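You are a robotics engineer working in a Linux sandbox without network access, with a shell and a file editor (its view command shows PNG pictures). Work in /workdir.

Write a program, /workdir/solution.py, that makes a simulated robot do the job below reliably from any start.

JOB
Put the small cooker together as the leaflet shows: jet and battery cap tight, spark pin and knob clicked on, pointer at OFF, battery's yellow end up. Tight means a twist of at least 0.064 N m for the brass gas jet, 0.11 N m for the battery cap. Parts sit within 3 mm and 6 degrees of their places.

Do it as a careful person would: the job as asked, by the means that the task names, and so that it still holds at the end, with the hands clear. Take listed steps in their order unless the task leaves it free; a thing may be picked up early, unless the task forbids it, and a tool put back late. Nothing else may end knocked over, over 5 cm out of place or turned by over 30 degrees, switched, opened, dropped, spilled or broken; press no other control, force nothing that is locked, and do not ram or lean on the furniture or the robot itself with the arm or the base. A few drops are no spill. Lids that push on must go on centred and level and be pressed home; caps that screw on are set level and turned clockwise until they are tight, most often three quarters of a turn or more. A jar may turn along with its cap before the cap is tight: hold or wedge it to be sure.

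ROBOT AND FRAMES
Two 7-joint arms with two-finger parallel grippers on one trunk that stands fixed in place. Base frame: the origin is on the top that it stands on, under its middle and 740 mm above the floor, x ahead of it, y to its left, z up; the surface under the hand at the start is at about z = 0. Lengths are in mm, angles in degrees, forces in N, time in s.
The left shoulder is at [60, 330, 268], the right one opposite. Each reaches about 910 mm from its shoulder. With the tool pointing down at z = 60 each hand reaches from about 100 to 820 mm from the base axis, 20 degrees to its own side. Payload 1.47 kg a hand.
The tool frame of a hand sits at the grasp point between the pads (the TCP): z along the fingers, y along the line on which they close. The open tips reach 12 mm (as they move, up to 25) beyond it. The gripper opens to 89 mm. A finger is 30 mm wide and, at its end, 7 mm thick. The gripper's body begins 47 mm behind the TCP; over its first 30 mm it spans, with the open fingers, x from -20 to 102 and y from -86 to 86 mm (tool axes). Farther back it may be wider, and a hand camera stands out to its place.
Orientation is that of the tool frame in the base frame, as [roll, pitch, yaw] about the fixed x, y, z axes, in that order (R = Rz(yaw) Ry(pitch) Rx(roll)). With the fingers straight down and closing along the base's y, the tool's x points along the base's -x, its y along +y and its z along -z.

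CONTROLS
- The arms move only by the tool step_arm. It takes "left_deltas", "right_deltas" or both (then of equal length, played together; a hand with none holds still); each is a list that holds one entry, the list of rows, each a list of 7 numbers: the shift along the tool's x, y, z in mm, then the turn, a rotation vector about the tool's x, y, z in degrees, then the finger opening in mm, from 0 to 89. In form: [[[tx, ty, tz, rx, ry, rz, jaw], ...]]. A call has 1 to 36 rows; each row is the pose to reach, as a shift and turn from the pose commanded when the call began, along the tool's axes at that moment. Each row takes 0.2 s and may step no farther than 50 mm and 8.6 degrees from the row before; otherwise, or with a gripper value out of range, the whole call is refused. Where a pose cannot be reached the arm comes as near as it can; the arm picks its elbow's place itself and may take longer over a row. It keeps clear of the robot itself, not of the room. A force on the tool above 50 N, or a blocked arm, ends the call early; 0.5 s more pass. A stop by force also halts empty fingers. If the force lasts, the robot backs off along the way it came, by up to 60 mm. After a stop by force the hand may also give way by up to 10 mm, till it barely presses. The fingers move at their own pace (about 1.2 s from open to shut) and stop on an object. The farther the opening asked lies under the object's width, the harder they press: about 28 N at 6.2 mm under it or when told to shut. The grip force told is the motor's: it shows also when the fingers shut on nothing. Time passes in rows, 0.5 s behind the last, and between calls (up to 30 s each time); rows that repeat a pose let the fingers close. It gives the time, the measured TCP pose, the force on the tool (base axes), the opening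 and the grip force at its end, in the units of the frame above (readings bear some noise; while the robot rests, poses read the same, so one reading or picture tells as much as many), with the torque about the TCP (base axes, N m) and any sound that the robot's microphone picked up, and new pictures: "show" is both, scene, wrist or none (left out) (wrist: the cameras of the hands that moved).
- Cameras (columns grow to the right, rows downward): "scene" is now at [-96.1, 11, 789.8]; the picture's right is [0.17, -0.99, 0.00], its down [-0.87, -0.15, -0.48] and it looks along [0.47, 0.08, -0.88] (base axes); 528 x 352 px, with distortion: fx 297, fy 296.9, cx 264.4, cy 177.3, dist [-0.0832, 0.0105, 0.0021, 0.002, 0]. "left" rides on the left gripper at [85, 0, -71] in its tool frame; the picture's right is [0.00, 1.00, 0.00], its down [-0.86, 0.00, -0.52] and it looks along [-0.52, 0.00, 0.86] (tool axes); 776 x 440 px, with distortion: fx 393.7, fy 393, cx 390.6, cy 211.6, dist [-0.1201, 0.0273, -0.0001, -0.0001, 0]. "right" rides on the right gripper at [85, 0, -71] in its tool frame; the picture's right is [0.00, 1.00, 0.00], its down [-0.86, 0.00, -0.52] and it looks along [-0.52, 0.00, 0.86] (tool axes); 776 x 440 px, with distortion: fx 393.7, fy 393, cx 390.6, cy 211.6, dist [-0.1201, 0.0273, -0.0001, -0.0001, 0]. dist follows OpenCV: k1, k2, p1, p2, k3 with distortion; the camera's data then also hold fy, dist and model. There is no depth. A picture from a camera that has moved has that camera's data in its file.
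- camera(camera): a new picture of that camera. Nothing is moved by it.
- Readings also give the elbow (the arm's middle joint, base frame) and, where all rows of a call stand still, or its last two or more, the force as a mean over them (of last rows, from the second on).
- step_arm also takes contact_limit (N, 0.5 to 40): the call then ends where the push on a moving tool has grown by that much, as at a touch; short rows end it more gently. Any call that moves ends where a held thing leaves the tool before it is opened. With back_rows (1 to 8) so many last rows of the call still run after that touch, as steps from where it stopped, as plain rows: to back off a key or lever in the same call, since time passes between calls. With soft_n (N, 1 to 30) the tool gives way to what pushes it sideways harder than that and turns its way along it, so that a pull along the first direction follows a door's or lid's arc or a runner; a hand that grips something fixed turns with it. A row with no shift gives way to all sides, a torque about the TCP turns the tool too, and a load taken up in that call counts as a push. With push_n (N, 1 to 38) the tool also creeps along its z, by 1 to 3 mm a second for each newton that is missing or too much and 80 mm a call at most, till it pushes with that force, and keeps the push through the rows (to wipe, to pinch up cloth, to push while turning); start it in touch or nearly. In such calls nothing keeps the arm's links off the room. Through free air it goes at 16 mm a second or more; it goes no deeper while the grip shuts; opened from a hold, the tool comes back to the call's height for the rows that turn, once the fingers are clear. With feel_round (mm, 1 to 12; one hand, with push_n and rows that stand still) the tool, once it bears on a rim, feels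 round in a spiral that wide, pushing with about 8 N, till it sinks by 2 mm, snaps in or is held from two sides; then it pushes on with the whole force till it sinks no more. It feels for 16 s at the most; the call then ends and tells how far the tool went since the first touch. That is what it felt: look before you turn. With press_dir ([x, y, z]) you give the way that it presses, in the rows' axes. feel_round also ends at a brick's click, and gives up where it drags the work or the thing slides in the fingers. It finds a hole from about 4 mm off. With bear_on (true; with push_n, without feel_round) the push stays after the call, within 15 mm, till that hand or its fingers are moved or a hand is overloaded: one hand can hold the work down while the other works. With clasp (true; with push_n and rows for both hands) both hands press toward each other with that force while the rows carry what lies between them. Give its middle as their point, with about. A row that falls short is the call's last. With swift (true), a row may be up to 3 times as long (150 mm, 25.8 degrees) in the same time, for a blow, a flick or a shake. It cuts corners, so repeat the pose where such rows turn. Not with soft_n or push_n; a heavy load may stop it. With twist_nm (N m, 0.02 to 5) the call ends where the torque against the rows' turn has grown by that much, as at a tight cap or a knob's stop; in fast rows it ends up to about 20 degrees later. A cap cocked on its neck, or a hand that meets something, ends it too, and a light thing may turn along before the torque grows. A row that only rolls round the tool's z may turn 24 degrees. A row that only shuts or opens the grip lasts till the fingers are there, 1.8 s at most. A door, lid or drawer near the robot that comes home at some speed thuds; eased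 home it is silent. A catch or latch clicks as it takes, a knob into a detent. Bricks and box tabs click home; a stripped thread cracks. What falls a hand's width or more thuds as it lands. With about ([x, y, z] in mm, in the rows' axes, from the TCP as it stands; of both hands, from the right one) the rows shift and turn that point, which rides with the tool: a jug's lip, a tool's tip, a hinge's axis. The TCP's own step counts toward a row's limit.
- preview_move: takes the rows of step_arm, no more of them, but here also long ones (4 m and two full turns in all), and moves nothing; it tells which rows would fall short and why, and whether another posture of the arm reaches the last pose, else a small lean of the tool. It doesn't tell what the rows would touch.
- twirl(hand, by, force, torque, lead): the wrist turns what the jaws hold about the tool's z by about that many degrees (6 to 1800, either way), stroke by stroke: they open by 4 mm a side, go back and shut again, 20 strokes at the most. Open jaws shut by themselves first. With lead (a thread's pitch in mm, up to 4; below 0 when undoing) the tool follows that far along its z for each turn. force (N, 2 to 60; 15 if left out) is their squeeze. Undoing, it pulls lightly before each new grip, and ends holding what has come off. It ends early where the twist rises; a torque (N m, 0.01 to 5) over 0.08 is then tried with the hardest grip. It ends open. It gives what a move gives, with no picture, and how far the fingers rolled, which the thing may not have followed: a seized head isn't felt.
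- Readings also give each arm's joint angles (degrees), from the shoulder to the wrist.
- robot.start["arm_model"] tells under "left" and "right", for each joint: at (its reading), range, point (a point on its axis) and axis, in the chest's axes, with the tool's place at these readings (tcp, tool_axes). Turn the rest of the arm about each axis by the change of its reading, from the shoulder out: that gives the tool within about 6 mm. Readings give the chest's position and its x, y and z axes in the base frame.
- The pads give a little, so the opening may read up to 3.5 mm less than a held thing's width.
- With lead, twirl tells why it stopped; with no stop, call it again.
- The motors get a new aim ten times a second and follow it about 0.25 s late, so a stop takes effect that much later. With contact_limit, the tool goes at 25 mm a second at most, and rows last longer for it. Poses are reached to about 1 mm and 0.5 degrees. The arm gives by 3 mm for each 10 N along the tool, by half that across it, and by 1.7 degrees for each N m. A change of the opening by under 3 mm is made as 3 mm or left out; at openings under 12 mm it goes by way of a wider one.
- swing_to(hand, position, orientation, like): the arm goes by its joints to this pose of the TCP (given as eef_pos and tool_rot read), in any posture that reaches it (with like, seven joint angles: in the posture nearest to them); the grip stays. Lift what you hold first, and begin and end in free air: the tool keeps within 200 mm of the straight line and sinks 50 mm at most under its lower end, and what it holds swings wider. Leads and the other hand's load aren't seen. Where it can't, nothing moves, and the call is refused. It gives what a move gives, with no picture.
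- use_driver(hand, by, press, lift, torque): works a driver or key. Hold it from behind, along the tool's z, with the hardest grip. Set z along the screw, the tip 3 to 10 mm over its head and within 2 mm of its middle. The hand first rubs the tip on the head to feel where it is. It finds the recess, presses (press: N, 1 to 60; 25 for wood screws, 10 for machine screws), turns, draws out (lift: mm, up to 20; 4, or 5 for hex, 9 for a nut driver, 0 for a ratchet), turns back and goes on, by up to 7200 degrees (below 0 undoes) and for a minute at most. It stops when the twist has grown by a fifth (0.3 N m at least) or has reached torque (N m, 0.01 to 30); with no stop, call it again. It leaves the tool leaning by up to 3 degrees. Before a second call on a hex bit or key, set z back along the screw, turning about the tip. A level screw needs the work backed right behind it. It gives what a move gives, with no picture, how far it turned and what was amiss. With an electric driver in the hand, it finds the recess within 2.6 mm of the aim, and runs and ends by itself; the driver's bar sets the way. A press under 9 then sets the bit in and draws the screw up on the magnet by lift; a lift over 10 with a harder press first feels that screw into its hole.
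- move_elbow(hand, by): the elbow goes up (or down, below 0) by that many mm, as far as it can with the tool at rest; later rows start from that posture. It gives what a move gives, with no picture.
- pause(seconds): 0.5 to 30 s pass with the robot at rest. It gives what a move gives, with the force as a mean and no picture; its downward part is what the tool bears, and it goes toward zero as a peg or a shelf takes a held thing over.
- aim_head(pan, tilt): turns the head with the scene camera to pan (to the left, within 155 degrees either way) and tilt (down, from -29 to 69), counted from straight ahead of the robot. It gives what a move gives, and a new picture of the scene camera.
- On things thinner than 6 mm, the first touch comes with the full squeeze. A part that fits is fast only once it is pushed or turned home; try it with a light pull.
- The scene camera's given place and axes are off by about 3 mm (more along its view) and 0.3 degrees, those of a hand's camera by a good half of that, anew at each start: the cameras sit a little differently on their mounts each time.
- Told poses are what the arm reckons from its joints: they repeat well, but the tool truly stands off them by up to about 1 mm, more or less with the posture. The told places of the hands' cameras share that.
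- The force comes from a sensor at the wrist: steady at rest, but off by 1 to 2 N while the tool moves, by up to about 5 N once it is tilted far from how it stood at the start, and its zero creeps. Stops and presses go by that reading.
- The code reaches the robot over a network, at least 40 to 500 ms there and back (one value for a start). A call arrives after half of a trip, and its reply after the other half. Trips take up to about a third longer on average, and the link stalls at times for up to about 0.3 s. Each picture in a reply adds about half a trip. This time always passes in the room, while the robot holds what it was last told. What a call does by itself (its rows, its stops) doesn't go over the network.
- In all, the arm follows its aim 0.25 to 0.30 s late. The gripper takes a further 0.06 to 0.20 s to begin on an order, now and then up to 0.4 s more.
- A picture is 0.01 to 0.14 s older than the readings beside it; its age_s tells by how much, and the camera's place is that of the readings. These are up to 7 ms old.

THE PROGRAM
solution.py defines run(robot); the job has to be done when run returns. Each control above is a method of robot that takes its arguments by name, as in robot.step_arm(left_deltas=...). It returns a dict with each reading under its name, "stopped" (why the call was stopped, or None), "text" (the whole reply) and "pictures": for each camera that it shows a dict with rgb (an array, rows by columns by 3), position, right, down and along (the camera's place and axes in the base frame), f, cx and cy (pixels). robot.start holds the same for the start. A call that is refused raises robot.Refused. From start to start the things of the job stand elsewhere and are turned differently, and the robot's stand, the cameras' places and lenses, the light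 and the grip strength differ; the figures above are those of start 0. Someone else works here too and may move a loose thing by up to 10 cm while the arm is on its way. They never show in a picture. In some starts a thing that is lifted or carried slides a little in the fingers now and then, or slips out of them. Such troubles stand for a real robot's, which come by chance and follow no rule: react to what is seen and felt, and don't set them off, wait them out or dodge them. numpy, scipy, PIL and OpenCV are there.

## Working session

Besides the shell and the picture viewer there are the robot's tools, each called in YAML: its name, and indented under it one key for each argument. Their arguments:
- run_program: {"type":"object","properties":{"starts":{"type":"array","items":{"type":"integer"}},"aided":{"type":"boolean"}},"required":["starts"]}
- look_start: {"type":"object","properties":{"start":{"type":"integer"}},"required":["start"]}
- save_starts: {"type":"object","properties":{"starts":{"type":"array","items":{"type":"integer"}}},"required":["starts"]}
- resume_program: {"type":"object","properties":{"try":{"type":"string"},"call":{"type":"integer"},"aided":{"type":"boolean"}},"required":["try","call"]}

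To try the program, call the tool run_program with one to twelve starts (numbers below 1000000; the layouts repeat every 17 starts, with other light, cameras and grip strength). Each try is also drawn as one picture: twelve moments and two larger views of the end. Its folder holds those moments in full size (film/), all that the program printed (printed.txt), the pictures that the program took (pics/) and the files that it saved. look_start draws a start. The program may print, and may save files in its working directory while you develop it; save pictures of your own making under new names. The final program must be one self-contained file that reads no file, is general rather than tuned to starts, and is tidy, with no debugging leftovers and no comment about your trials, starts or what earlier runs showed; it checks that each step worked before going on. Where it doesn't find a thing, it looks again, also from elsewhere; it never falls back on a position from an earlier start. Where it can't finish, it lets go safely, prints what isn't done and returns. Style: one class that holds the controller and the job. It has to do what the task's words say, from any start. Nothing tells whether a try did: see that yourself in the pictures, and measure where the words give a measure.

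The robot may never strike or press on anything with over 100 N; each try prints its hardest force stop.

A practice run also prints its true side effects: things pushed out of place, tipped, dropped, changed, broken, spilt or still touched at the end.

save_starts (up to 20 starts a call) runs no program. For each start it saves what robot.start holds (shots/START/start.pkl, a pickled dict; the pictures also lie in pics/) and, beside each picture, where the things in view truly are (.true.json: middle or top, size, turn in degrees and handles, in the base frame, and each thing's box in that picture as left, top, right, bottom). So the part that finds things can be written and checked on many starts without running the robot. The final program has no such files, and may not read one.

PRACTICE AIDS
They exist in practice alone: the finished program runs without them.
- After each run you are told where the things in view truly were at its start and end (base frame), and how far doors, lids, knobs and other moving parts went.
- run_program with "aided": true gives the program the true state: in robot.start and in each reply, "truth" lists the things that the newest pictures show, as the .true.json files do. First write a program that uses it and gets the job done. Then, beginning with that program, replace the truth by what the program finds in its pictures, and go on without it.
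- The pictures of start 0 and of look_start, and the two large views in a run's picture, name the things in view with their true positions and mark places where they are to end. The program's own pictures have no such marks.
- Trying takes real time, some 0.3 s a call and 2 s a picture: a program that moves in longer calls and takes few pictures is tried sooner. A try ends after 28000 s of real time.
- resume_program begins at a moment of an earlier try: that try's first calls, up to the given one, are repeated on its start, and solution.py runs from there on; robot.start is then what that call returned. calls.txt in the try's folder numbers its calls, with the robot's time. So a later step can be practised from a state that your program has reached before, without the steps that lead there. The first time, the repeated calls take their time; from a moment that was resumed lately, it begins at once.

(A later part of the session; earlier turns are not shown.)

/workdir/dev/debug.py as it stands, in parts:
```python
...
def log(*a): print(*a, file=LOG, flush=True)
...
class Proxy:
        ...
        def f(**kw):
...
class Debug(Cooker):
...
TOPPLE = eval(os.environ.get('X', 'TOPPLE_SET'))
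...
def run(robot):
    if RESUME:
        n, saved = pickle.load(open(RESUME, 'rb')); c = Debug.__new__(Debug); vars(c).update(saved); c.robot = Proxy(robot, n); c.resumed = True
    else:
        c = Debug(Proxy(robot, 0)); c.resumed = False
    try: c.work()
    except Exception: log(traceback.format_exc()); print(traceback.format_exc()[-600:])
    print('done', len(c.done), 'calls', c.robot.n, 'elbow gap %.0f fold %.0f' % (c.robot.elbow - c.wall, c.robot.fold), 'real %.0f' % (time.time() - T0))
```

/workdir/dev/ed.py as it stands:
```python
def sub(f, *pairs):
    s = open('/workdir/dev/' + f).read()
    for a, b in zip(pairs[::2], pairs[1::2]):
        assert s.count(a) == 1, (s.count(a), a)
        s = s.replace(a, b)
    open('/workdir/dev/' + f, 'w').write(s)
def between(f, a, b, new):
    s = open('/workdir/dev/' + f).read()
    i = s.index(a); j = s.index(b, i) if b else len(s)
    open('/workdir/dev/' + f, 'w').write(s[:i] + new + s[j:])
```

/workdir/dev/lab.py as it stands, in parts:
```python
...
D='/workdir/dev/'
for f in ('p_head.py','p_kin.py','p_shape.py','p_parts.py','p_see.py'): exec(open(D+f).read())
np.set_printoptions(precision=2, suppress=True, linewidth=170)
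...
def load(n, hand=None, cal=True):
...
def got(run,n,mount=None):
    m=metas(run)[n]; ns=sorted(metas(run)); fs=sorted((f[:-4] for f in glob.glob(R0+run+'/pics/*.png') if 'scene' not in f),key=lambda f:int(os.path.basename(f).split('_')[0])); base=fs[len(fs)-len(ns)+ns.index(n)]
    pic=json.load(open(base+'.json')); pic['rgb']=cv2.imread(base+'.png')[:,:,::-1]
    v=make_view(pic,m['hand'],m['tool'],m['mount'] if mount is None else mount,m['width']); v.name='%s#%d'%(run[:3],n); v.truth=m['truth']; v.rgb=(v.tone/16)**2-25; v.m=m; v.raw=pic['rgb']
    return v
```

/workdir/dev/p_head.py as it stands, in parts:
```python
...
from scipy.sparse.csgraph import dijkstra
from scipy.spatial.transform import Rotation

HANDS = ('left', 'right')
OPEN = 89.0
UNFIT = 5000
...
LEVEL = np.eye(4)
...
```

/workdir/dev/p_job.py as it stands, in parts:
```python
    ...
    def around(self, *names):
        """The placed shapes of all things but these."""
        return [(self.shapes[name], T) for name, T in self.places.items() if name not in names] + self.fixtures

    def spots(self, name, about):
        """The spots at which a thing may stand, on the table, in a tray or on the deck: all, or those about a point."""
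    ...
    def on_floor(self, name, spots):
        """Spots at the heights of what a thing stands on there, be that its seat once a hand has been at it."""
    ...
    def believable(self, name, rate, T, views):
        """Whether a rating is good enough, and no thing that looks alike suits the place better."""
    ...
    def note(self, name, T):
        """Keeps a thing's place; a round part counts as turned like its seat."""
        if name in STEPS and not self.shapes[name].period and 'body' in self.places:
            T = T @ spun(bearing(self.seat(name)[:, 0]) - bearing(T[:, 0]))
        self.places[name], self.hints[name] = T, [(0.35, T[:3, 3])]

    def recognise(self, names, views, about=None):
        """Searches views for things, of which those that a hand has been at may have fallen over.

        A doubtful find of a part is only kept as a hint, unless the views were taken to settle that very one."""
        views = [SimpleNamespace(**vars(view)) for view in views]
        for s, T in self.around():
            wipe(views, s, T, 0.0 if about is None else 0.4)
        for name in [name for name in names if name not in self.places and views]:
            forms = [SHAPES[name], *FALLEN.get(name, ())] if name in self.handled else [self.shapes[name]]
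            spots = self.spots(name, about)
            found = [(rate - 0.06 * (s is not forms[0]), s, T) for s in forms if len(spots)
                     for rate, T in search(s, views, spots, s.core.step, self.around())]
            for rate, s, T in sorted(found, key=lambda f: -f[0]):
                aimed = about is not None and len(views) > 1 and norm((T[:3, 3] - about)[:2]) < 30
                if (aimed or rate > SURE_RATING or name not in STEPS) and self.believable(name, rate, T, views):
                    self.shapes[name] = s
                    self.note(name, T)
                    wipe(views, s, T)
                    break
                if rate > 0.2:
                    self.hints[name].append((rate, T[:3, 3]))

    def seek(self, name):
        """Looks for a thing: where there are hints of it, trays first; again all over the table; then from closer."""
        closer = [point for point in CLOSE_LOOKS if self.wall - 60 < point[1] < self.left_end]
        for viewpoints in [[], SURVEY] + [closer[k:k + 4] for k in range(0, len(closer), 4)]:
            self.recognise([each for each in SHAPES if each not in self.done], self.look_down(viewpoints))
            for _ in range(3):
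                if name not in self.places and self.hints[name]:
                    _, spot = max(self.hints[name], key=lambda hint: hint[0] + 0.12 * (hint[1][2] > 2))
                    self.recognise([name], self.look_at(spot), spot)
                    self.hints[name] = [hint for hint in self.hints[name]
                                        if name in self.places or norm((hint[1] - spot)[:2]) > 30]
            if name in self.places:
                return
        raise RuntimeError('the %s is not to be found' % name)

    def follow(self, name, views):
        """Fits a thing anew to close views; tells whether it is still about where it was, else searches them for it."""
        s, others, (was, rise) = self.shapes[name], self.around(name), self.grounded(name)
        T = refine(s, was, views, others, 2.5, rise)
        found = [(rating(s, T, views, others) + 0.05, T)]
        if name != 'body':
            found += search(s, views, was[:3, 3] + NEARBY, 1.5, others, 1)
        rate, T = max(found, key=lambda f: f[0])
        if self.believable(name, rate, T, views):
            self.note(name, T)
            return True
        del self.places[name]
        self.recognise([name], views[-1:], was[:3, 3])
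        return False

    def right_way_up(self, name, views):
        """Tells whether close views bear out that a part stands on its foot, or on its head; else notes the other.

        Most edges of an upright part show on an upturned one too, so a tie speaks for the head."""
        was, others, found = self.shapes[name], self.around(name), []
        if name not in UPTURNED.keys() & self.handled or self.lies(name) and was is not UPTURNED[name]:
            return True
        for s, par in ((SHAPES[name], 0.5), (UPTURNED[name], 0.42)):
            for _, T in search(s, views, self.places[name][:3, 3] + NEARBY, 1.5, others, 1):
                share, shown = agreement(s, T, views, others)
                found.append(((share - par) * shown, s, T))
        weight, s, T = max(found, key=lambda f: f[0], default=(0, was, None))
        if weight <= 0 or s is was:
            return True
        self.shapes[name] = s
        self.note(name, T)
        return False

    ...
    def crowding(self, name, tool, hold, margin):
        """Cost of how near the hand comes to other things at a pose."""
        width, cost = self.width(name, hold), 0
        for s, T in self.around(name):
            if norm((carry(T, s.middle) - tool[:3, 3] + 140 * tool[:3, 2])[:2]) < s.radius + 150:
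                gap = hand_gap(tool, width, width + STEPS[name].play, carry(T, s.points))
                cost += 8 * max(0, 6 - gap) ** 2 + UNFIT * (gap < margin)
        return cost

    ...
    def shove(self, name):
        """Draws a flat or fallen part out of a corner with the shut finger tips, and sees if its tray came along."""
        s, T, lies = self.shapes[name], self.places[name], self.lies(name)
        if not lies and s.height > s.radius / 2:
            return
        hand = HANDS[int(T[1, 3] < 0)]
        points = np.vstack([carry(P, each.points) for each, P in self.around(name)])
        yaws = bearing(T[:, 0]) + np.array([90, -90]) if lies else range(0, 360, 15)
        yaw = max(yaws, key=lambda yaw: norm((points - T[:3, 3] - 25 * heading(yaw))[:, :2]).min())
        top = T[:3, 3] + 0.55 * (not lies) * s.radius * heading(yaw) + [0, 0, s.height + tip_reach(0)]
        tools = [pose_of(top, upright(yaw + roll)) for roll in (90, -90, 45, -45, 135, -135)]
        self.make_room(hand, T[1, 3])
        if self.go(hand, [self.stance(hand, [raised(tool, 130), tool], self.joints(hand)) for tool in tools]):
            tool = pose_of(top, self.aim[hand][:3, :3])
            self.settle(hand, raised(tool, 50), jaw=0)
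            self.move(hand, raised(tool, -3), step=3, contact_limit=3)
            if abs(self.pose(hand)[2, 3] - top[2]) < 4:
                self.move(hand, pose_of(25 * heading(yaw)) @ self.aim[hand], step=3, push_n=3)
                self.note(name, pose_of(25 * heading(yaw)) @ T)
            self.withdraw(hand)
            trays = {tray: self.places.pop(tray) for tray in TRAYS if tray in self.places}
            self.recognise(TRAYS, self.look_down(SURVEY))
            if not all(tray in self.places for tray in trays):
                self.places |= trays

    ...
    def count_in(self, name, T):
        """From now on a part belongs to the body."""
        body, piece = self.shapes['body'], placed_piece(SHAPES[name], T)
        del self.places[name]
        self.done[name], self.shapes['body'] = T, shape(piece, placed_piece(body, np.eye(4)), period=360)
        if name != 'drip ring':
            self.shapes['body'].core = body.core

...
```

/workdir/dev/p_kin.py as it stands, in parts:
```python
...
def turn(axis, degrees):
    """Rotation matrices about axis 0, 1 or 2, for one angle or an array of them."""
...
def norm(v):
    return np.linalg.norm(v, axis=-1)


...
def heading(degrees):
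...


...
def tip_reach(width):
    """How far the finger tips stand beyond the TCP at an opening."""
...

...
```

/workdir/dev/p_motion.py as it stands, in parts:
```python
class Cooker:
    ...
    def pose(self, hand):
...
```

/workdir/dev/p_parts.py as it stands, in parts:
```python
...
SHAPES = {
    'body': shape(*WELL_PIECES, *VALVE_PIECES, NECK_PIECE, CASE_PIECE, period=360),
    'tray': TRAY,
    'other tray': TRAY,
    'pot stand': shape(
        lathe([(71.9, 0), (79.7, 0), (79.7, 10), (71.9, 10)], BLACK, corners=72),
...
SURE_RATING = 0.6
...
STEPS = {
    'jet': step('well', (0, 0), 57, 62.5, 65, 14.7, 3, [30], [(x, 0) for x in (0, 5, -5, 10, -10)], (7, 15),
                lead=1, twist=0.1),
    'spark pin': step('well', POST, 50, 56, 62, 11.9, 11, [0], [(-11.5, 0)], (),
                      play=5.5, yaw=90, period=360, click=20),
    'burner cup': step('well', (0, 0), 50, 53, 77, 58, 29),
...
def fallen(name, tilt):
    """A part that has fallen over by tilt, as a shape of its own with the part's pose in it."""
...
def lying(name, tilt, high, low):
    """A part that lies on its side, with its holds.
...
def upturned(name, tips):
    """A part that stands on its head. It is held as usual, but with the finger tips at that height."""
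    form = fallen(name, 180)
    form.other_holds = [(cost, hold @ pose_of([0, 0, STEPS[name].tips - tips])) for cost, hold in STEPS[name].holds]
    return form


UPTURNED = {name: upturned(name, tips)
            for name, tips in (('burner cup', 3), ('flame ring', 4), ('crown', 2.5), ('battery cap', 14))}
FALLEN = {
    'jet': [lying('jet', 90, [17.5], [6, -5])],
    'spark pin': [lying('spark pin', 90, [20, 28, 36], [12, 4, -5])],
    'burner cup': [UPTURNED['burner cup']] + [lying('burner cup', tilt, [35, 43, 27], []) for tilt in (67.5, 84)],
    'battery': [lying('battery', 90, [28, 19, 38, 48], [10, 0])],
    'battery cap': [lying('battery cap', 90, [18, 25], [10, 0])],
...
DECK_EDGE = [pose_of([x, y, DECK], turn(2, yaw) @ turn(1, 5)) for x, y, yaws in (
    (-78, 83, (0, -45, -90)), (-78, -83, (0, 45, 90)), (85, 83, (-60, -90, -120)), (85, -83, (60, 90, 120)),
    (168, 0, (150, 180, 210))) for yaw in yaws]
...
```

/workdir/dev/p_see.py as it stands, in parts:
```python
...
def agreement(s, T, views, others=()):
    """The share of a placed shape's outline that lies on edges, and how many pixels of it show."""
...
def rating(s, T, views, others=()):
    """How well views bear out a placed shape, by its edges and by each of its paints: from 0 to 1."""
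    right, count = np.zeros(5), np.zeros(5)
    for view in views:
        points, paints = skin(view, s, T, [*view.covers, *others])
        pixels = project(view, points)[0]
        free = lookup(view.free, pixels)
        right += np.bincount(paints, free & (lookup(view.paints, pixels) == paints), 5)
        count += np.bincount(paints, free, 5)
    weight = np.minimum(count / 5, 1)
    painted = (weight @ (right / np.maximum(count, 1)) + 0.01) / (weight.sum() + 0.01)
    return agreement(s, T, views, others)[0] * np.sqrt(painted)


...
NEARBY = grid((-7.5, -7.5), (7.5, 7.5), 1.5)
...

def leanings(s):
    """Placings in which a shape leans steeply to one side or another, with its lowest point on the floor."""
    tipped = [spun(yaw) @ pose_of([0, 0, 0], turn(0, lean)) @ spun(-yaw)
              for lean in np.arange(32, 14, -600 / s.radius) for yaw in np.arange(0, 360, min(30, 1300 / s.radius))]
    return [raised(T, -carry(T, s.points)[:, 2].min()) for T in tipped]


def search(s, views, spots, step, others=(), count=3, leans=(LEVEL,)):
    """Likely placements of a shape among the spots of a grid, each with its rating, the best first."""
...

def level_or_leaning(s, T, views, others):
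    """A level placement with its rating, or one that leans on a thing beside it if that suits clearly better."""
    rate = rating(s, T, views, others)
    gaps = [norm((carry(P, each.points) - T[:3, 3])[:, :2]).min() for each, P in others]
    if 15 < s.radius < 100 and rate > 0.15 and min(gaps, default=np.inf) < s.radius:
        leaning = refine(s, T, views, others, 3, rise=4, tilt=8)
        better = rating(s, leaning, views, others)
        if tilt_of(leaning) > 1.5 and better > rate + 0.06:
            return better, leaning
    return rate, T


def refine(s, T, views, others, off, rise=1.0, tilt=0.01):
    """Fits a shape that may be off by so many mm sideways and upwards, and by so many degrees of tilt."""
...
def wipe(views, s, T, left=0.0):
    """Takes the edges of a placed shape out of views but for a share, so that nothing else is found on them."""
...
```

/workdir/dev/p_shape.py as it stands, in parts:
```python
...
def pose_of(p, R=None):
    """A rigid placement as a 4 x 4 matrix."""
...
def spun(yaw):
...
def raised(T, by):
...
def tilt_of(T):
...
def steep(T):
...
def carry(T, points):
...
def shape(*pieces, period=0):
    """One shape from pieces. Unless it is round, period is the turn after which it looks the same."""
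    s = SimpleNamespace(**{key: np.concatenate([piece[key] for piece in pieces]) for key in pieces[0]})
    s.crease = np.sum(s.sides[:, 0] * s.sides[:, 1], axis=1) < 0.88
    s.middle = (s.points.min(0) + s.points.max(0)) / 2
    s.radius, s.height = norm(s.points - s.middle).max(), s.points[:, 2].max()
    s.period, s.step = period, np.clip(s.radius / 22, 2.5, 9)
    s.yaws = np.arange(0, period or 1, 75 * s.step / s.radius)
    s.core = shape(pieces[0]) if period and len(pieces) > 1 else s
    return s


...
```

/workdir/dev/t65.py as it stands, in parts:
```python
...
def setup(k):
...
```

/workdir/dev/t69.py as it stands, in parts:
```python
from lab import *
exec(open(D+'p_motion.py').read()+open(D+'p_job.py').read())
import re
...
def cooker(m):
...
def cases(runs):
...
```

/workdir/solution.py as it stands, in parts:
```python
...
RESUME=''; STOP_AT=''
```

```bash
cd /workdir/dev; cat > t70.py <<'EOF'
from t69 import *
def one(c):
    run,ns,name,spot,t=c; views=[got(run,n) for n in ns]; k=cooker(views[-1].m); out=[]; others=k.around()
    for s,T in others: wipe(views,s,T,0.4)
    for j,s in enumerate([SHAPES[name],*FALLEN.get(name,())]):
        for leans in ((LEVEL,),leanings(s))[:1+(s.period!=360)]:
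            for r,T in search(s,views,k.spots(name,spot),s.core.step,others,2,leans):
                mid=carry(T,s.middle); e=mid-t['centre'] if t else mid*0; pts=carry(T,s.points); op=np.vstack([carry(P,e_.points) for e_,P in others])
                out.append(dict(j=j,down=s is UPTURNED.get(name),steep=len(leans)>1,r=r,tilt=tilt_of(T),e=norm(e),ag=agreement(s,T,views,others),gap=cKDTree(op).query(pts)[0].min(),low=pts[:,2].min(),T=T,d=norm((T[:3,3]-spot)[:2])))
    return run,ns,name,t and t['tilt'],out
if __name__=='__main__':
    cs=[c for c in cases(sys.argv[1:]) if c[2] in ('crown','flame ring','pot stand','drip ring','burner cup')]; print(len(cs))
    pickle.dump(Pool(2).map(one,cs,1),open('/tmp/t70.pkl','wb'))
EOF
time python3 t70.py 062 047 048 049 052 057; cat > t71.py <<'EOF'
import pickle
res=pickle.load(open('/tmp/t70.pkl','rb'))
for run,ns,name,tt,out in sorted(res,key=lambda r:(r[2],r[3] or -1)):
    out=[o for o in out if o['r']>0.4]
    if not any(o['steep'] for o in out) and name!='crown' or not out: continue
    print(run[:3]+run[9:],name[:5],tt,' | '.join('%s%s %.2f w%.0f t%.0f e%.0f g%.0f z%.0f'%('D' if o['down'] else 'U' if o['j']==0 else 'F','LS'[o['steep']],o['r'],(o['ag'][0]-(0.42 if o['down'] else 0.5))*o['ag'][1],o['tilt'],min(99,o['e']),o['gap'],o['low']) for o in sorted(out,key=lambda o:-o['r'])[:4]))
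EOF
python3 t71.py
```

```text
147
047212 burne None DL 0.70 w494 t0 e0 g124 z0 | DS 0.46 w150 t8 e0 g119 z-1 | DS 0.45 w110 t18 e0 g123 z-0
047218 burne None DL 0.71 w524 t0 e0 g2 z-0 | DS 0.44 w78 t13 e0 g2 z1 | DS 0.42 w69 t9 e0 g0 z-1
062340 burne 68 FL 0.62 w294 t0 e5 g3 z3 | US 0.42 w-57 t33 e99 g3 z71
047206 burne 180 DL 0.75 w598 t0 e1 g103 z0 | DS 0.48 w167 t6 e3 g105 z-1 | FL 0.40 w-77 t0 e96 g191 z-0
047206 burne 180 DL 0.66 w454 t0 e1 g103 z0 | DS 0.45 w90 t16 e8 g103 z1
047210 burne 180 DL 0.72 w538 t0 e1 g38 z-0 | DS 0.49 w178 t6 e2 g41 z-2
047210 burne 180 DL 0.72 w532 t0 e1 g38 z0 | DS 0.61 w355 t3 e1 g39 z-1 | DS 0.42 w40 t11 e7 g37 z1
047212 burne 180 DL 0.73 w529 t0 e0 g124 z0 | DS 0.73 w524 t1 e0 g123 z0 | DS 0.43 w82 t14 e5 g124 z-1
047212 burne 180 DL 0.73 w528 t0 e1 g124 z0 | DS 0.62 w369 t3 e1 g122 z-1
047216 burne 180 DL 0.71 w515 t0 e1 g8 z4 | DS 0.47 w119 t8 e4 g7 z4 | DS 0.40 w-0 t13 e5 g13 z3
047216 burne 180 DL 0.64 w364 t0 e2 g7 z3 | DS 0.40 w14 t18 e8 g6 z4
047218 burne 180 DL 0.63 w423 t0 e1 g2 z0 | DS 0.44 w124 t6 e4 g5 z0 | DS 0.43 w94 t11 e5 g2 z1
047218 burne 180 DS 0.70 w511 t0 e1 g2 z-0 | DL 0.70 w508 t0 e1 g2 z-0
049244 burne 180 DL 0.72 w505 t0 e2 g15 z3 | DS 0.48 w143 t7 e4 g12 z4
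062345 crown 0 US 0.71 w243 t28 e2 g23 z-1 | UL 0.65 w186 t0 e1 g24 z4 | US 0.63 w178 t24 e1 g24 z-0
062348 crown 151 US 0.49 w-3 t28 e5 g0 z-2 | UL 0.49 w-2 t14 e7 g0 z-3
062348 crown 151 UL 0.55 w44 t15 e7 g1 z-2 | US 0.51 w13 t23 e6 g1 z-2 | UL 0.47 w-4 t10 e8 g0 z-3 | US 0.43 w-37 t26 e3 g1 z0
062342 crown 157 UL 0.52 w12 t17 e7 g1 z-0 | US 0.51 w11 t23 e6 g0 z1 | US 0.42 w-38 t30 e6 g0 z-0
062342 crown 157 US 0.55 w33 t25 e6 g0 z1 | UL 0.53 w17 t19 e6 g0 z1
047206 crown 180 US 0.48 w-3 t27 e8 g12 z2
048227 crown 180 UL 0.47 w-3 t0 e99 g0 z5 | US 0.47 w5 t23 e99 g0 z2 | US 0.42 w12 t34 e1 g9 z1
048227 crown 180 US 0.63 w83 t33 e4 g6 z-3 | UL 0.61 w66 t0 e3 g6 z1 | UL 0.57 w32 t3 e99 g0 z1
0523421 crown 180 US 0.52 w78 t34 e4 g26 z-0 | UL 0.47 w64 t0 e3 g27 z3
0523421 crown 180 UL 0.50 w67 t0 e2 g27 z3 | US 0.46 w38 t33 e2 g28 z1 | US 0.45 w18 t29 e5 g26 z4
062353 crown 180 US 0.46 w38 t31 e5 g4 z-4
062353 crown 180 UL 0.52 w104 t0 e4 g2 z1 | US 0.42 w12 t35 e2 g0 z1
062348 drip  None US 0.42 w-274 t38 e0 g5 z69
057311 drip  3 US 0.57 w613 t7 e3 g0 z65
057311 drip  3 US 0.50 w151 t9 e4 g0 z59
047210 drip  29 US 0.64 w993 t29 e1 g1 z3
047210 drip  29 US 0.65 w1234 t29 e1 g2 z3
047212 flame 0 UL 0.60 w77 t0 e1 g0 z50 | US 0.44 w-21 t34 e4 g0 z44
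047218 flame 0 UL 0.63 w82 t0 e1 g0 z50 | US 0.50 w13 t33 e3 g0 z43
062356 flame 25 US 0.70 w214 t26 e1 g1 z-0 | US 0.70 w207 t26 e1 g1 z-1 | UL 0.41 w-72 t13 e6 g0 z-3
062356 flame 25 US 0.66 w157 t24 e0 g0 z-0 | UL 0.61 w105 t18 e1 g1 z1 | US 0.50 w9 t25 e1 g0 z-1
048227 flame 27 US 0.69 w185 t27 e1 g0 z3 | US 0.45 w-34 t24 e3 g1 z4
048227 flame 27 US 0.70 w193 t27 e1 g0 z3 | US 0.70 w194 t27 e1 g0 z3
062343 flame 29 US 0.69 w194 t30 e1 g1 z-1
062343 flame 29 US 0.74 w250 t30 e1 g1 z-1 | UL 0.45 w-47 t19 e6 g1 z-3
062349 pot s 25 US 0.66 w1229 t26 e1 g1 z4
062349 pot s 25 US 0.64 w1444 t25 e0 g1 z4
062343 pot s 28 US 0.65 w986 t28 e2 g1 z3
062343 pot s 28 US 0.70 w1373 t28 e1 g1 z4
real	6m55.132s
user	13m33.902s
sys	0m1.888s
```

```bash
cd /workdir/dev; cat > /tmp/e.py <<'EOF'
import sys; sys.path.insert(0,'/workdir/dev')
from ed import sub, between
sub('p_head.py',"from scipy.spatial.transform","from scipy.spatial import KDTree\nfrom scipy.spatial.transform")
sub('p_shape.py',"""    s.period, s.step = period, np.clip(s.radius / 22, 2.5, 9)
""","""    s.period, s.step, s.credit = period, np.clip(s.radius / 22, 2.5, 9), 0
""")
sub('p_parts.py','''    """A part that stands on its head. It is held as usual, but with the finger tips at that height."""
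    form = fallen(name, 180)
''','''    """A part that stands on its head. It is held as usual, but with the finger tips at that height.

    The edges of its underside are faint, so its ratings get some credit."""
    form = fallen(name, 180)
    form.credit = 0.05
''',
"""    'burner cup': [UPTURNED['burner cup']] + [lying('burner cup', tilt, [35, 43, 27], []) for tilt in (67.5, 84)],""",
"""    'burner cup': [lying('burner cup', tilt, [35, 43, 27], []) for tilt in (67.5, 84)],""",
"FALLEN = {","LYING = {")
sub('p_see.py',"    return agreement(s, T, views, others)[0] * np.sqrt(painted)\n","    return agreement(s, T, views, others)[0] * np.sqrt(painted) + s.credit\n",
'''def leanings(s):
    """Placings in which a shape leans steeply to one side or another, with its lowest point on the floor."""
    tipped = [spun(yaw) @ pose_of([0, 0, 0], turn(0, lean)) @ spun(-yaw)
              for lean in np.arange(32, 14, -600 / s.radius) for yaw in np.arange(0, 360, min(30, 1300 / s.radius))]
    return [raised(T, -carry(T, s.points)[:, 2].min()) for T in tipped]


''','',
'''def level_or_leaning(''','''def propped(s, views, spots, step, others, count=3):
    """Like a search, for clear placements in which a shape has its lowest point on the floor and leans on a thing."""
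    tipped = [spun(yaw) @ pose_of([0, 0, 0], turn(0, lean)) @ spun(-yaw)
              for lean in np.arange(32, 14, -600 / s.radius) for yaw in np.arange(0, 360, min(30, 1300 / s.radius))]
    leans = [raised(T, -carry(T, s.points)[:, 2].min()) for T in tipped]
    props = KDTree(np.vstack([carry(P, each.points) for each, P in others]))
    return [(rate, T) for rate, T in search(s, views, spots, step, others, count, leans)
            if rate > 0.54 and props.query(carry(T, s.points))[0].min() < 3]


def level_or_leaning(''')
between('p_job.py','    def recognise(self','    def seek(self','''    def candidates(self, name, views, about):
        """(rating, shape, placement) finds of a thing, the best first.

        A part that a hand has been at may also lie on its side, stand on its head or lean steeply on something."""
        spots, others, loose = self.spots(name, about), self.around(), name in self.handled
        if not len(spots):
            return []
        forms = [SHAPES[name], *[UPTURNED[name]] * (name in UPTURNED)] if loose else [self.shapes[name]]
        found = [(rate, s, T) for s in forms for rate, T in search(s, views, spots, s.core.step, others)]
        found += [(rate - 0.06, s, T) for s in LYING.get(name, ()) if loose
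                  for rate, T in search(s, views, spots, s.step, others)]
        if loose and about is not None and len(views) > 1 and all(rate < SURE_RATING + 0.03 for rate, _, _ in found):
            found += [(rate, s, T) for s in forms for rate, T in propped(s, views, spots, s.core.step, others)]
        return sorted(found, key=lambda f: -f[0])

    def recognise(self, names, views, about=None):
        """Searches views for things, all over or about a point.

        A doubtful find of a part is only kept as a hint, unless the views were taken to settle that very one."""
        views = [SimpleNamespace(**vars(view)) for view in views]
        for s, T in self.around():
            wipe(views, s, T, 0.0 if about is None else 0.4)
        for name in [name for name in names if name not in self.places and views]:
            for rate, s, T in self.candidates(name, views, about):
                aimed = about is not None and len(views) > 1 and norm((T[:3, 3] - about)[:2]) < 30
                if (aimed or rate > SURE_RATING or name not in STEPS) and self.believable(name, rate, T, views):
                    self.shapes[name] = s
                    self.note(name, T)
                    wipe(views, s, T)
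                    break
                if rate > 0.2 + s.credit:
                    self.hints[name].append((rate, T[:3, 3]))

''')
sub('p_job.py',"forms = [SHAPES[name], *[UPTURNED[name]] * (name in UPTURNED)] if loose else [self.shapes[name]]",
"forms = [each[name] for each in (SHAPES, UPTURNED) if name in each] if loose else [self.shapes[name]]",
"""        T = refine(s, was, views, others, 2.5, rise)
""","""        T = refine(s, was, views, others, 2.5, *((1.5, 3) if steep(was) else [rise]))
""",
"""        for s, par in ((SHAPES[name], 0.5), (UPTURNED[name], 0.42)):
            for _, T in search(s, views, self.places[name][:3, 3] + NEARBY, 1.5, others, 1):
""","""        find, spots = search, self.places[name][:3, 3] + NEARBY
        if steep(self.places[name]):
            find, spots = propped, self.on_floor(name, spots)
        for s, par in ((SHAPES[name], 0.5), (UPTURNED[name], 0.42)):
            for _, T in find(s, views, spots, 1.5, others, 1):
""",
'''        """Cost of how near the hand comes to other things at a pose."""
        width, cost = self.width(name, hold), 0
''','''        """Cost of how near the hand comes to other things at a pose; no finger may reach lower than the part does."""
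        width = self.width(name, hold)
        tips = tool[2, 3] + tool[2, :3] @ [0, 0, tip_reach(width)] - np.abs(tool[2, :2]) @ [15, width / 2 + 12]
        cost = UNFIT * (tips < carry(tool @ hold, self.shapes[name].points)[:, 2].min() + 0.5)
''')
EOF
python3 /tmp/e.py; grep -n "FALLEN" p_*.py debug.py; ./mk final; cat > t72.py <<'EOF'
from t65 import *
# does the floor rule bar any ordinary hold?
c=setup(2)
for name,st in STEPS.items():
    for s in [SHAPES[name],*LYING.get(name,()),*[UPTURNED[k] for k in UPTURNED if k==name]]:
        c.shapes[name]=s; out=[]
        for _,hold in (st.holds if s is SHAPES[name] else s.holds+s.other_holds):
            for P in [np.eye(4)]+([DECK_EDGE[0]@inv(s.part)] if s is not SHAPES[name] and any(hold is h for _,h in s.holds) else []):
                tool=P@inv(hold); width=c.width(name,hold)
                tips = tool[2, 3] + tool[2, :3] @ [0, 0, tip_reach(width)] - np.abs(tool[2, :2]) @ [15, width / 2 + 12]
                out.append(tips-carry(P,s.points)[:,2].min())
        print(name,'%.1f'%min(out),end=' | ')
    c.shapes[name]=SHAPES[name]
EOF
python3 t72.py
```

```text
jet 1.6 | jet 2.0 | spark pin 11.0 | spark pin 2.0 | burner cup 27.6 | burner cup 11.4 | burner cup 12.1 | burner cup 1.6 | drip ring 5.0 | flame ring 8.6 | flame ring 2.6 | crown 7.6 | crown 1.1 | collar 0.6 | knob 14.5 | battery 36.6 | battery 2.0 | battery cap 10.6 | battery cap 3.8 | battery cap 12.6 | pot stand 40.0 | 
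```

```bash
cd /workdir/dev; cat > /tmp/e.py <<'EOF'
import sys; sys.path.insert(0,'/workdir/dev')
from ed import sub, between
sub('p_job.py',".points)[:, 2].min() + 0.5)",".points)[:, 2].min())",
'''        """Draws a flat or fallen part out of a corner with the shut finger tips, and sees if its tray came along."""
        s, T, lies = self.shapes[name], self.places[name], self.lies(name)
        if not lies and s.height > s.radius / 2:
            return
''','''        """Draws a low or fallen part out of a corner with the shut finger tips, and sees if its tray came along."""
        s, T, lies = self.shapes[name], self.places[name], self.lies(name)
        if not lies and s.height > 1.3 * s.radius:
            return
''',
"np.array([90, -90]) if lies else range","np.array([90, -90]) if lies and s.period else range",
"""        top = T[:3, 3] + 0.55 * (not lies) * s.radius * heading(yaw) + [0, 0, s.height + tip_reach(0)]
""","""        ahead = 0.55 * s.radius * (not lies and s.height < s.radius / 2)
        top = carry(T, np.array([0, 0, s.height])) + ahead * heading(yaw) + [0, 0, tip_reach(0)]
""",
"if abs(self.pose(hand)[2, 3] - top[2]) < 4:","if abs(self.pose(hand)[2, 3] - top[2]) < 4 + 6 * steep(T):")
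between('debug.py',"    if RESUME:\n","    else:\n        c = Debug(Proxy","""    table = pickle.load(open('/workdir/dev/resume.pkl', 'rb')) if RESUME else {}
    if RESUME:
        run_, n, name, spot = table[min(table, key=lambda t: abs(t - robot.start['t']))]
        _, saved = pickle.load(open('/workdir/runs/%s/state_%s.pkl' % (run_, name.replace(' ', '')), 'rb')); c = Debug.__new__(Debug); vars(c).update(saved); c.robot = Proxy(robot, n); c.resumed = True
        c.state = robot.start; c.aim = {h: c.pose(h) for h in HANDS}; c.jaw = dict.fromkeys(HANDS, OPEN); done, c.done, c.shapes = c.done, {}, dict(SHAPES)
        for k, T in done.items(): c.places[k] = None; c.count_in(k, T)
        c.handled.add(name); c.places.pop(name, None); c.hints[name] = [(0.35, np.array(spot))]; TOPPLE[name] = 0; log('resumed', run_, n, name)
""")
EOF
python3 /tmp/e.py; cat > mkres.py <<'EOF'
import re,pickle,sys
table={}
for a in sys.argv[1:]:
    run,name=a.split(':'); L=open('/workdir/runs/%s/log.txt'%run).read().split('\n')
    i=next(k for k,l in enumerate(L) if l.startswith('  FALL '+name)); j=next(k for k in range(i,len(L)) if L[k].endswith('look'))
    m=re.match(r'   #(\d+) t(\d+)',L[j-1]); s=re.search(r'(?:True|False) \[([^\]]*)\]',L[j+1])
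    table[int(m.group(2))]=(run,int(m.group(1)),name,[float(x) for x in s.group(1).split()]); print(table[int(m.group(2))],m.group(2))
pickle.dump(table,open('/workdir/dev/resume.pkl','wb'))
EOF
python3 mkres.py "062_start342:crown" "062_start343:flame ring" "062_start343:pot stand" "062_start348:crown" "062_start349:pot stand" "062_start353:crown"; ./mk yes; awk 'length>120' p_*.py; sed -n '305,315p' ../runs/062_start342/calls.txt
```

```text
('062_start342', 311, 'crown', [276.4, 279.7, 4.0]) 566
('062_start343', 179, 'flame ring', [217.9, 357.6, 0.0]) 365
('062_start343', 591, 'pot stand', [301.5, -7.9, 70.0]) 1092
('062_start348', 377, 'crown', [199.9, 265.1, 4.0]) 580
('062_start349', 844, 'pot stand', [294.2, 295.6, 0.0]) 1619
('062_start353', 503, 'crown', [255.4, 110.4, 4.0]) 843
305 561.8 s step_arm
306 563.7 s step_arm
307 565.5 s step_arm
308 565.6 s camera
309 568.4 s swing_to
310 569.5 s step_arm
311 569.7 s camera
312 573.2 s swing_to
313 574.4 s step_arm
314 574.5 s camera
315 577.4 s swing_to
```

```bash
cd /workdir/runs; for a in 342:566 343:365 343:1092 348:580 349:1619 353:843; do s=${a%:*}; t=${a#*:}; echo "$s: $(awk -v t=$t '$2>t-2.5 && $2<t+1.5' 062_start$s/calls.txt | tr '\n' ';')"; done
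```

```text
342: 306 563.7 s step_arm;307 565.5 s step_arm;308 565.6 s camera;
343: 178 362.7 s step_arm;179 364.6 s step_arm;180 364.9 s camera;
343: 557 1090.3 s step_arm;558 1092.5 s step_arm;559 1092.9 s camera;
348: 373 577.6 s step_arm;374 578.6 s step_arm;375 580.2 s step_arm;376 580.3 s camera;
349: 843 1617.0 s step_arm;844 1619.0 s step_arm;845 1619.2 s camera;
353: 417 840.7 s step_arm;418 841.8 s step_arm;419 843.4 s step_arm;420 843.6 s camera;
```

```bash
cd /workdir/dev; TOP="{'none':0}" ./mk yes; tail -1 ../solution.py
```

```text
RESUME='yes'; STOP_AT=''
```

resume_program:
  try: "062_start343"
  call: 179
  aided: true

```text
start 343: the program ran to its end; ended at 428 s after 35 calls; force stops 0; side effects: none; picture: runs/063_start343/film.png
truly, at the start (base frame, mm): small cooker body middle [285.0, -123.0, 45.0], turned -93.0 degrees; burner cup middle [132.0, 210.0, 21.0], turned 166.0 degrees; drip ring middle [385.0, -427.0, 10.0], turned -96.0 degrees; brass flame ring middle [218.0, 339.0, 12.0], turned 40.0 degrees; burner crown middle [253.0, 108.0, 13.0], turned -90.0 degrees; round pot stand middle [398.0, 190.0, 29.0], turned -90.0 degrees; knob collar middle [250.0, -372.0, 9.0], turned -96.0 degrees; ignition battery middle [419.0, -546.0, 29.0], turned -96.0 degrees; brass gas jet middle [279.0, -533.0, 14.0], turned 84.0 degrees; spark pin middle [349.0, -540.0, 26.0], turned 84.0 degrees; flame knob middle [242.0, -454.0, 18.0], turned -46.0 degrees; battery cap middle [215.0, -527.0, 17.0], turned 84.0 degrees; leaflet middle [616.0, -114.0, 133.0], turned -90.0 degrees; burner tray middle [353.0, 190.0, 7.0], turned -90.0 degrees
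truly, at the end (base frame, mm): small cooker body middle [285.0, -123.0, 45.0], turned -93.0 degrees; burner cup middle [289.0, -66.0, 71.0], turned -118.0 degrees; drip ring middle [290.0, -66.0, 76.0], turned -46.0 degrees; brass flame ring middle [289.0, -66.0, 94.0], turned -39.0 degrees; burner crown middle [253.0, 108.0, 13.0], turned -90.0 degrees; round pot stand middle [398.0, 190.0, 29.0], turned -90.0 degrees; knob collar middle [250.0, -372.0, 9.0], turned -96.0 degrees; ignition battery middle [419.0, -546.0, 29.0], turned -96.0 degrees; brass gas jet middle [279.0, -533.0, 14.0], turned 84.0 degrees; spark pin middle [349.0, -540.0, 26.0], turned 84.0 degrees; flame knob middle [242.0, -454.0, 18.0], turned -46.0 degrees; battery cap middle [214.0, -527.0, 17.0], turned 84.0 degrees; fittings tray middle [327.0, -452.0, 9.0], turned -96.0 degrees; burner tray middle [353.0, 190.0, 7.0], turned -90.0 degrees
done 3 calls 214 elbow gap 487 fold 177 real 378
```

resume_program:
  try: "062_start342"
  call: 307
  aided: true

```text
start 342: the program ran to its end; ended at 791 s after 140 calls; force stops 0; side effects: none; picture: runs/064_start342/film.png
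truly, at the start (base frame, mm): small cooker body middle [303.0, 30.0, 45.0], turned -12.0 degrees; burner cup middle [146.0, 473.0, 21.0], turned 136.0 degrees; drip ring middle [408.0, -260.0, 10.0], turned -90.0 degrees; brass flame ring middle [235.0, 361.0, 14.0], turned -80.0 degrees; burner crown middle [248.0, 288.0, 13.0], turned -80.0 degrees; round pot stand middle [376.0, 393.0, 29.0], turned -80.0 degrees; knob collar middle [232.0, -213.0, 9.0], turned 165.0 degrees; ignition battery middle [453.0, -375.0, 29.0], turned -90.0 degrees; brass gas jet middle [313.0, -375.0, 14.0], turned 90.0 degrees; spark pin middle [383.0, -375.0, 26.0], turned 90.0 degrees; flame knob middle [238.0, -297.0, 18.0], turned -106.0 degrees; battery cap middle [248.0, -375.0, 17.0], turned 90.0 degrees; leaflet middle [627.0, 59.0, 133.0], turned -91.0 degrees; fittings tray middle [353.0, -290.0, 9.0], turned -90.0 degrees; burner tray middle [332.0, 386.0, 7.0], turned -80.0 degrees
truly, at the end (base frame, mm): small cooker body middle [303.0, 30.0, 45.0], turned -12.0 degrees; burner cup middle [247.0, 43.0, 71.0], turned -126.0 degrees; drip ring middle [245.0, 41.0, 76.0], turned -45.0 degrees; brass flame ring middle [226.0, 291.0, 14.0], turned -101.0 degrees; burner crown middle [272.0, 302.0, 13.0], turned -67.0 degrees; round pot stand middle [373.0, 392.0, 29.0], turned -80.0 degrees; knob collar middle [232.0, -213.0, 9.0], turned 165.0 degrees; ignition battery middle [453.0, -375.0, 29.0], turned -90.0 degrees; brass gas jet middle [313.0, -375.0, 14.0], turned 90.0 degrees; spark pin middle [383.0, -375.0, 26.0], turned 90.0 degrees; flame knob middle [238.0, -297.0, 18.0], turned -106.0 degrees; battery cap middle [248.0, -375.0, 17.0], turned 90.0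 degrees; burner tray middle [329.0, 385.0, 7.0], turned -81.0 degrees; fittings tray middle [353.0, -290.0, 9.0], turned -90.0 degrees
FAILED the crown would not go into its place
crown tries 11 felt 0
done 4 calls 451 elbow gap 276 fold 180 real 705
```

```bash
ls -dt /workdir/runs/* | head -3
```

```text
/workdir/runs/064_start342
/workdir/runs/063_start343
/workdir/runs/062_start349
```

```bash
cd /workdir/dev; ./lg 063 343 "flame ring" 60 all | cut -c1-190; ./lg 064 342 "crown" 400 all | grep -v "swing\|look$\| l \[\| r \[" | cut -c1-150 | head -24
```

```text
STEP flame ring call 179 real 304
 look_at [217.9 357.6 0. ] {'flame ring': [0.35]}
 #180 t367 l swing [460.6 435.3 354.7] yaw-159 tilt67 F [0.7 -1.4 -1.3] Tz0.17 w88.9 [-25 -45 3 158 -85 5 86] 
 #181 t370 l swing [242.3 382.3 179.9] yaw-135 F [-0.1 0.3 0.4] Tz-0.02 w88.9 [-15 -63 -1 169 -1 74 30] 
 #182 t371 l [242.7 382.5 180.2] yaw-135 F [-0.1 0.3 0.6] Tz-0.03 w88.9 
 #183 look
 #184 t375 l swing [242.8 332.8 180.5] yaw135 F [0.2 0. 0.3] Tz-0.02 w88.9 [1 -65 -2 170 -1 76 -44] 
 #185 t376 l [242.7 332.8 180.5] yaw135 F [0.1 0. 0.4] Tz-0.03 w88.9 
 #186 look
 see flame ring 0.76 True [224.3 318.8 10.2] tilt30.1 err [0.3 -0.4 19.2] tt 29 [183, 186]
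 plan flame ring m 0.8 to [289.8 -65.9 83.9] left [-7. 0. 31.3] lean 0 cost 290 0.6s
 #187 t382 l swing [226.8 420.1 172.5] yaw-111 tilt30 F [0.2 0.7 0.2] Tz-0.04 w88.9 [-55 -36 4 158 20 83 12] 
 #188 t384 l [226.7 420. 172.3] yaw-111 tilt30 F [0.2 0.6 0.2] Tz-0.06 w67.0 
 #189 look
 see flame ring 0.80 True [223.6 318.6 10.3] yaw-93.3 tilt29.5 err [-0.1 -0.7 19.3] tt 29 [189]
 #190 t386 l [227.3 363.8 77.4] yaw-111 tilt30 F [0.1 0.7 0.4] Tz-0.04 w67.0 [-47 -32 10 173 31 63 12] 
 #191 look
 see flame ring 0.87 True [223.9 318.9 10.5] yaw-94.2 tilt29.2 err [0. -0.4 19.5] tt 29 [189, 191]
 #192 t391 l [226.2 339.5 34.9] yaw-111 tilt29 F [0.2 0.5 0.5] Tz-0.05 w67.0 {cl6} [-41 -24 13 177 41 50 9] 
 #193 look
 see flame ring 0.89 True [224. 318.6 10.5] yaw-94.0 tilt29.4 err [0.1 -0.7 19.5] tt 29 [189, 191, 193]
 #194 t394 l [226.3 339.7 35.1] yaw-111 tilt29 F [-0.2 0.7 0.8] Tz-0.05 w57.6 [-41 -24 13 177 41 50 9] 
 grip flame ring True
 #195 t396 l [226.4 340.1 50.9] yaw-111 tilt29 F [0. 0.7 -1.2] Tz-0.04 w57.6 {cl10} [-42 -30 13 177 38 56 12] 
 #196 t398 l [228.9 416.9 172.3] yaw-111 tilt29 F [0.3 0.8 -1.3] Tz-0.06 w57.6 
 #197 t400 l swing [368.6 290.7 169.6] yaw-142 tilt14 F [0.3 -0.1 -1.1] Tz-0.03 w57.6 [-23 -17 28 140 9 69 36] 
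 #198 t402 l swing [296.5 -66.5 185.6] yaw176 F [0.1 0.1 -1.2] Tz-0.02 w57.6 [3 2 56 123 -2 56 57] 
 #199 t403 l [296.4 -66.4 186. ] yaw176 F [0. 0.3 -1.1] Tz-0.01 w57.6 
 #200 look
 held flame ring [-6.9 0. 31.6] was [-6.6 0. 31.6] lean [-0. -0. 0.] err [-0.6 0.1 0.4] tt 1
 see body 0.73 True [289.2 -65.5 0.1] yaw-93.5 err [1.2 0.1 0.1] yaw-0.5 tt 0 [200]
 seat flame ring [288.5 -66.1 84. ] body-based [289.2 -65.5 84.1] true [288. -65.6 84. ]
 #201 t406 l [295.4 -66.2 147.7] yaw176 F [-0.1 0.4 -1.1] Tz-0.02 w57.6 {cl8} 
 #202 look
 held flame ring [-6.9 0. 31.6] was [-6.9 0. 31.6] lean [-0. 0. 0.] err [-0.5 0.2 0.1] tt 1
 see body 0.73 True [289.2 -65.6 0.1] yaw-93.5 err [1.2 -0. 0.1] yaw-0.5 tt 0 [200, 202]
 seat flame ring [288.4 -66.2 84. ] body-based [289.2 -65.6 84.1] true [288. -65.6 84. ]
 #203 t410 l [295.2 -66. 127. ] yaw176 F [-0.1 0.4 -1.2] Tz-0.02 w57.6 {cl8} 
 #204 t413 l [294.9 -66.4 116.1] yaw176 F [-0.1 0.2 -0.9] Tz-0.02 w57.6 {cl2.5} STOP 
 enter flame ring True foot 84.5 calls 1
 #205 t414 l [294.9 -66.3 116.2] yaw176 F [0.2 0.3 -1.1] Tz-0.02 w57.6 
 #206 t416 l [295.2 -66.2 116.2] yaw176 F [0. 0.3 -1. ] Tz-0.02 w57.6 {cl3} STOP 
 #207 t417 l [295.2 -66.2 115.8] yaw176 F [0.1 0.2 0.5] Tz-0.02 w66.2 
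 #208 t419 l [295.4 -66.5 136.2] yaw176 F [-0.1 0.3 0.4] Tz-0.03 w66.2 
 #209 t420 l [294.9 -66.2 190.2] yaw176 F [-0.2 0.1 0.2] Tz-0.04 w66.2 
 #210 t422 l [294.9 -66.3 190.1] yaw176 F [-0.2 0.2 0.3] Tz-0.04 w88.9 
 #211 look
 home flame ring True 0.80 [0.1 -0.2 0. -0. 0. 0. ] err [-0. 0.3 0.1] tt 0
STEP crown call 311 real 460
 look_at [276.4 279.7 4. ] {'crown': [0.35]}
 see crown 0.60 True [277.1 280.4 3.9] err [0.1 0.4 -0.1] tt 0 [314, 317]
 plan crown m 0.8 to [246.2 42.1 96. ] left [-0. 0. 33.1] lean 0 cost 239 1.1s
 see crown 0.74 True [277.4 280.3 4. ] yaw-11.9 err [0.4 0.3 -0. ] tt 0 [320]
 see crown 0.68 True [277.1 280.2 3.9] yaw-11.9 err [0.1 0.2 -0.1] tt 0 [320, 322]
 grip crown False
 plan crown m 2.3 to [246.2 42.1 96. ] left [-0. 0. 33.1] lean 0 cost 236 1.0s
 see crown 0.73 True [276.9 280.3 4. ] yaw-11.9 err [-0.1 0.3 -0. ] tt 0 [329]
 see crown 0.70 True [276.9 280.3 4. ] yaw-11.9 err [-0.1 0.3 -0. ] tt 0 [329, 331]
 grip crown False
 plan crown m 3.8 to [246.2 42.1 96. ] left [-0. 0. 33.1] lean 0 cost 236 0.9s
 see crown 0.73 True [276.9 280.3 4. ] yaw-11.9 err [-0.1 0.3 -0. ] tt 0 [338]
 see crown 0.69 True [277. 280.3 4. ] yaw-11.9 err [0. 0.3 -0. ] tt 0 [338, 340]
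 grip crown False
 plan crown m 5.3 to [246.2 42.1 96. ] left [-0. 0. 33.1] lean 0 cost 236 0.8s
 see crown 0.74 True [277. 280.5 4. ] yaw-11.9 err [-0. 0.5 -0. ] tt 0 [347]
 see crown 0.69 True [277. 280.4 4. ] yaw-11.9 err [-0. 0.4 -0. ] tt 0 [347, 349]
 grip crown False
 plan crown m 6.8 to [246.2 42.1 96. ] left [-0. 0. 33.1] lean 0 cost 236 0.7s
 see crown 0.71 True [277.2 280.1 4. ] yaw-11.9 err [0.2 0.1 -0. ] tt 0 [356]
 see crown 0.69 True [277.1 280.1 3.9] yaw-11.9 err [0.1 0.1 -0.1] tt 0 [356, 358]
 grip crown False
 plan crown m 8.3 to [246.2 42.1 96. ] left [-0. 0. 33.1] lean 0 cost 236 0.8s
```

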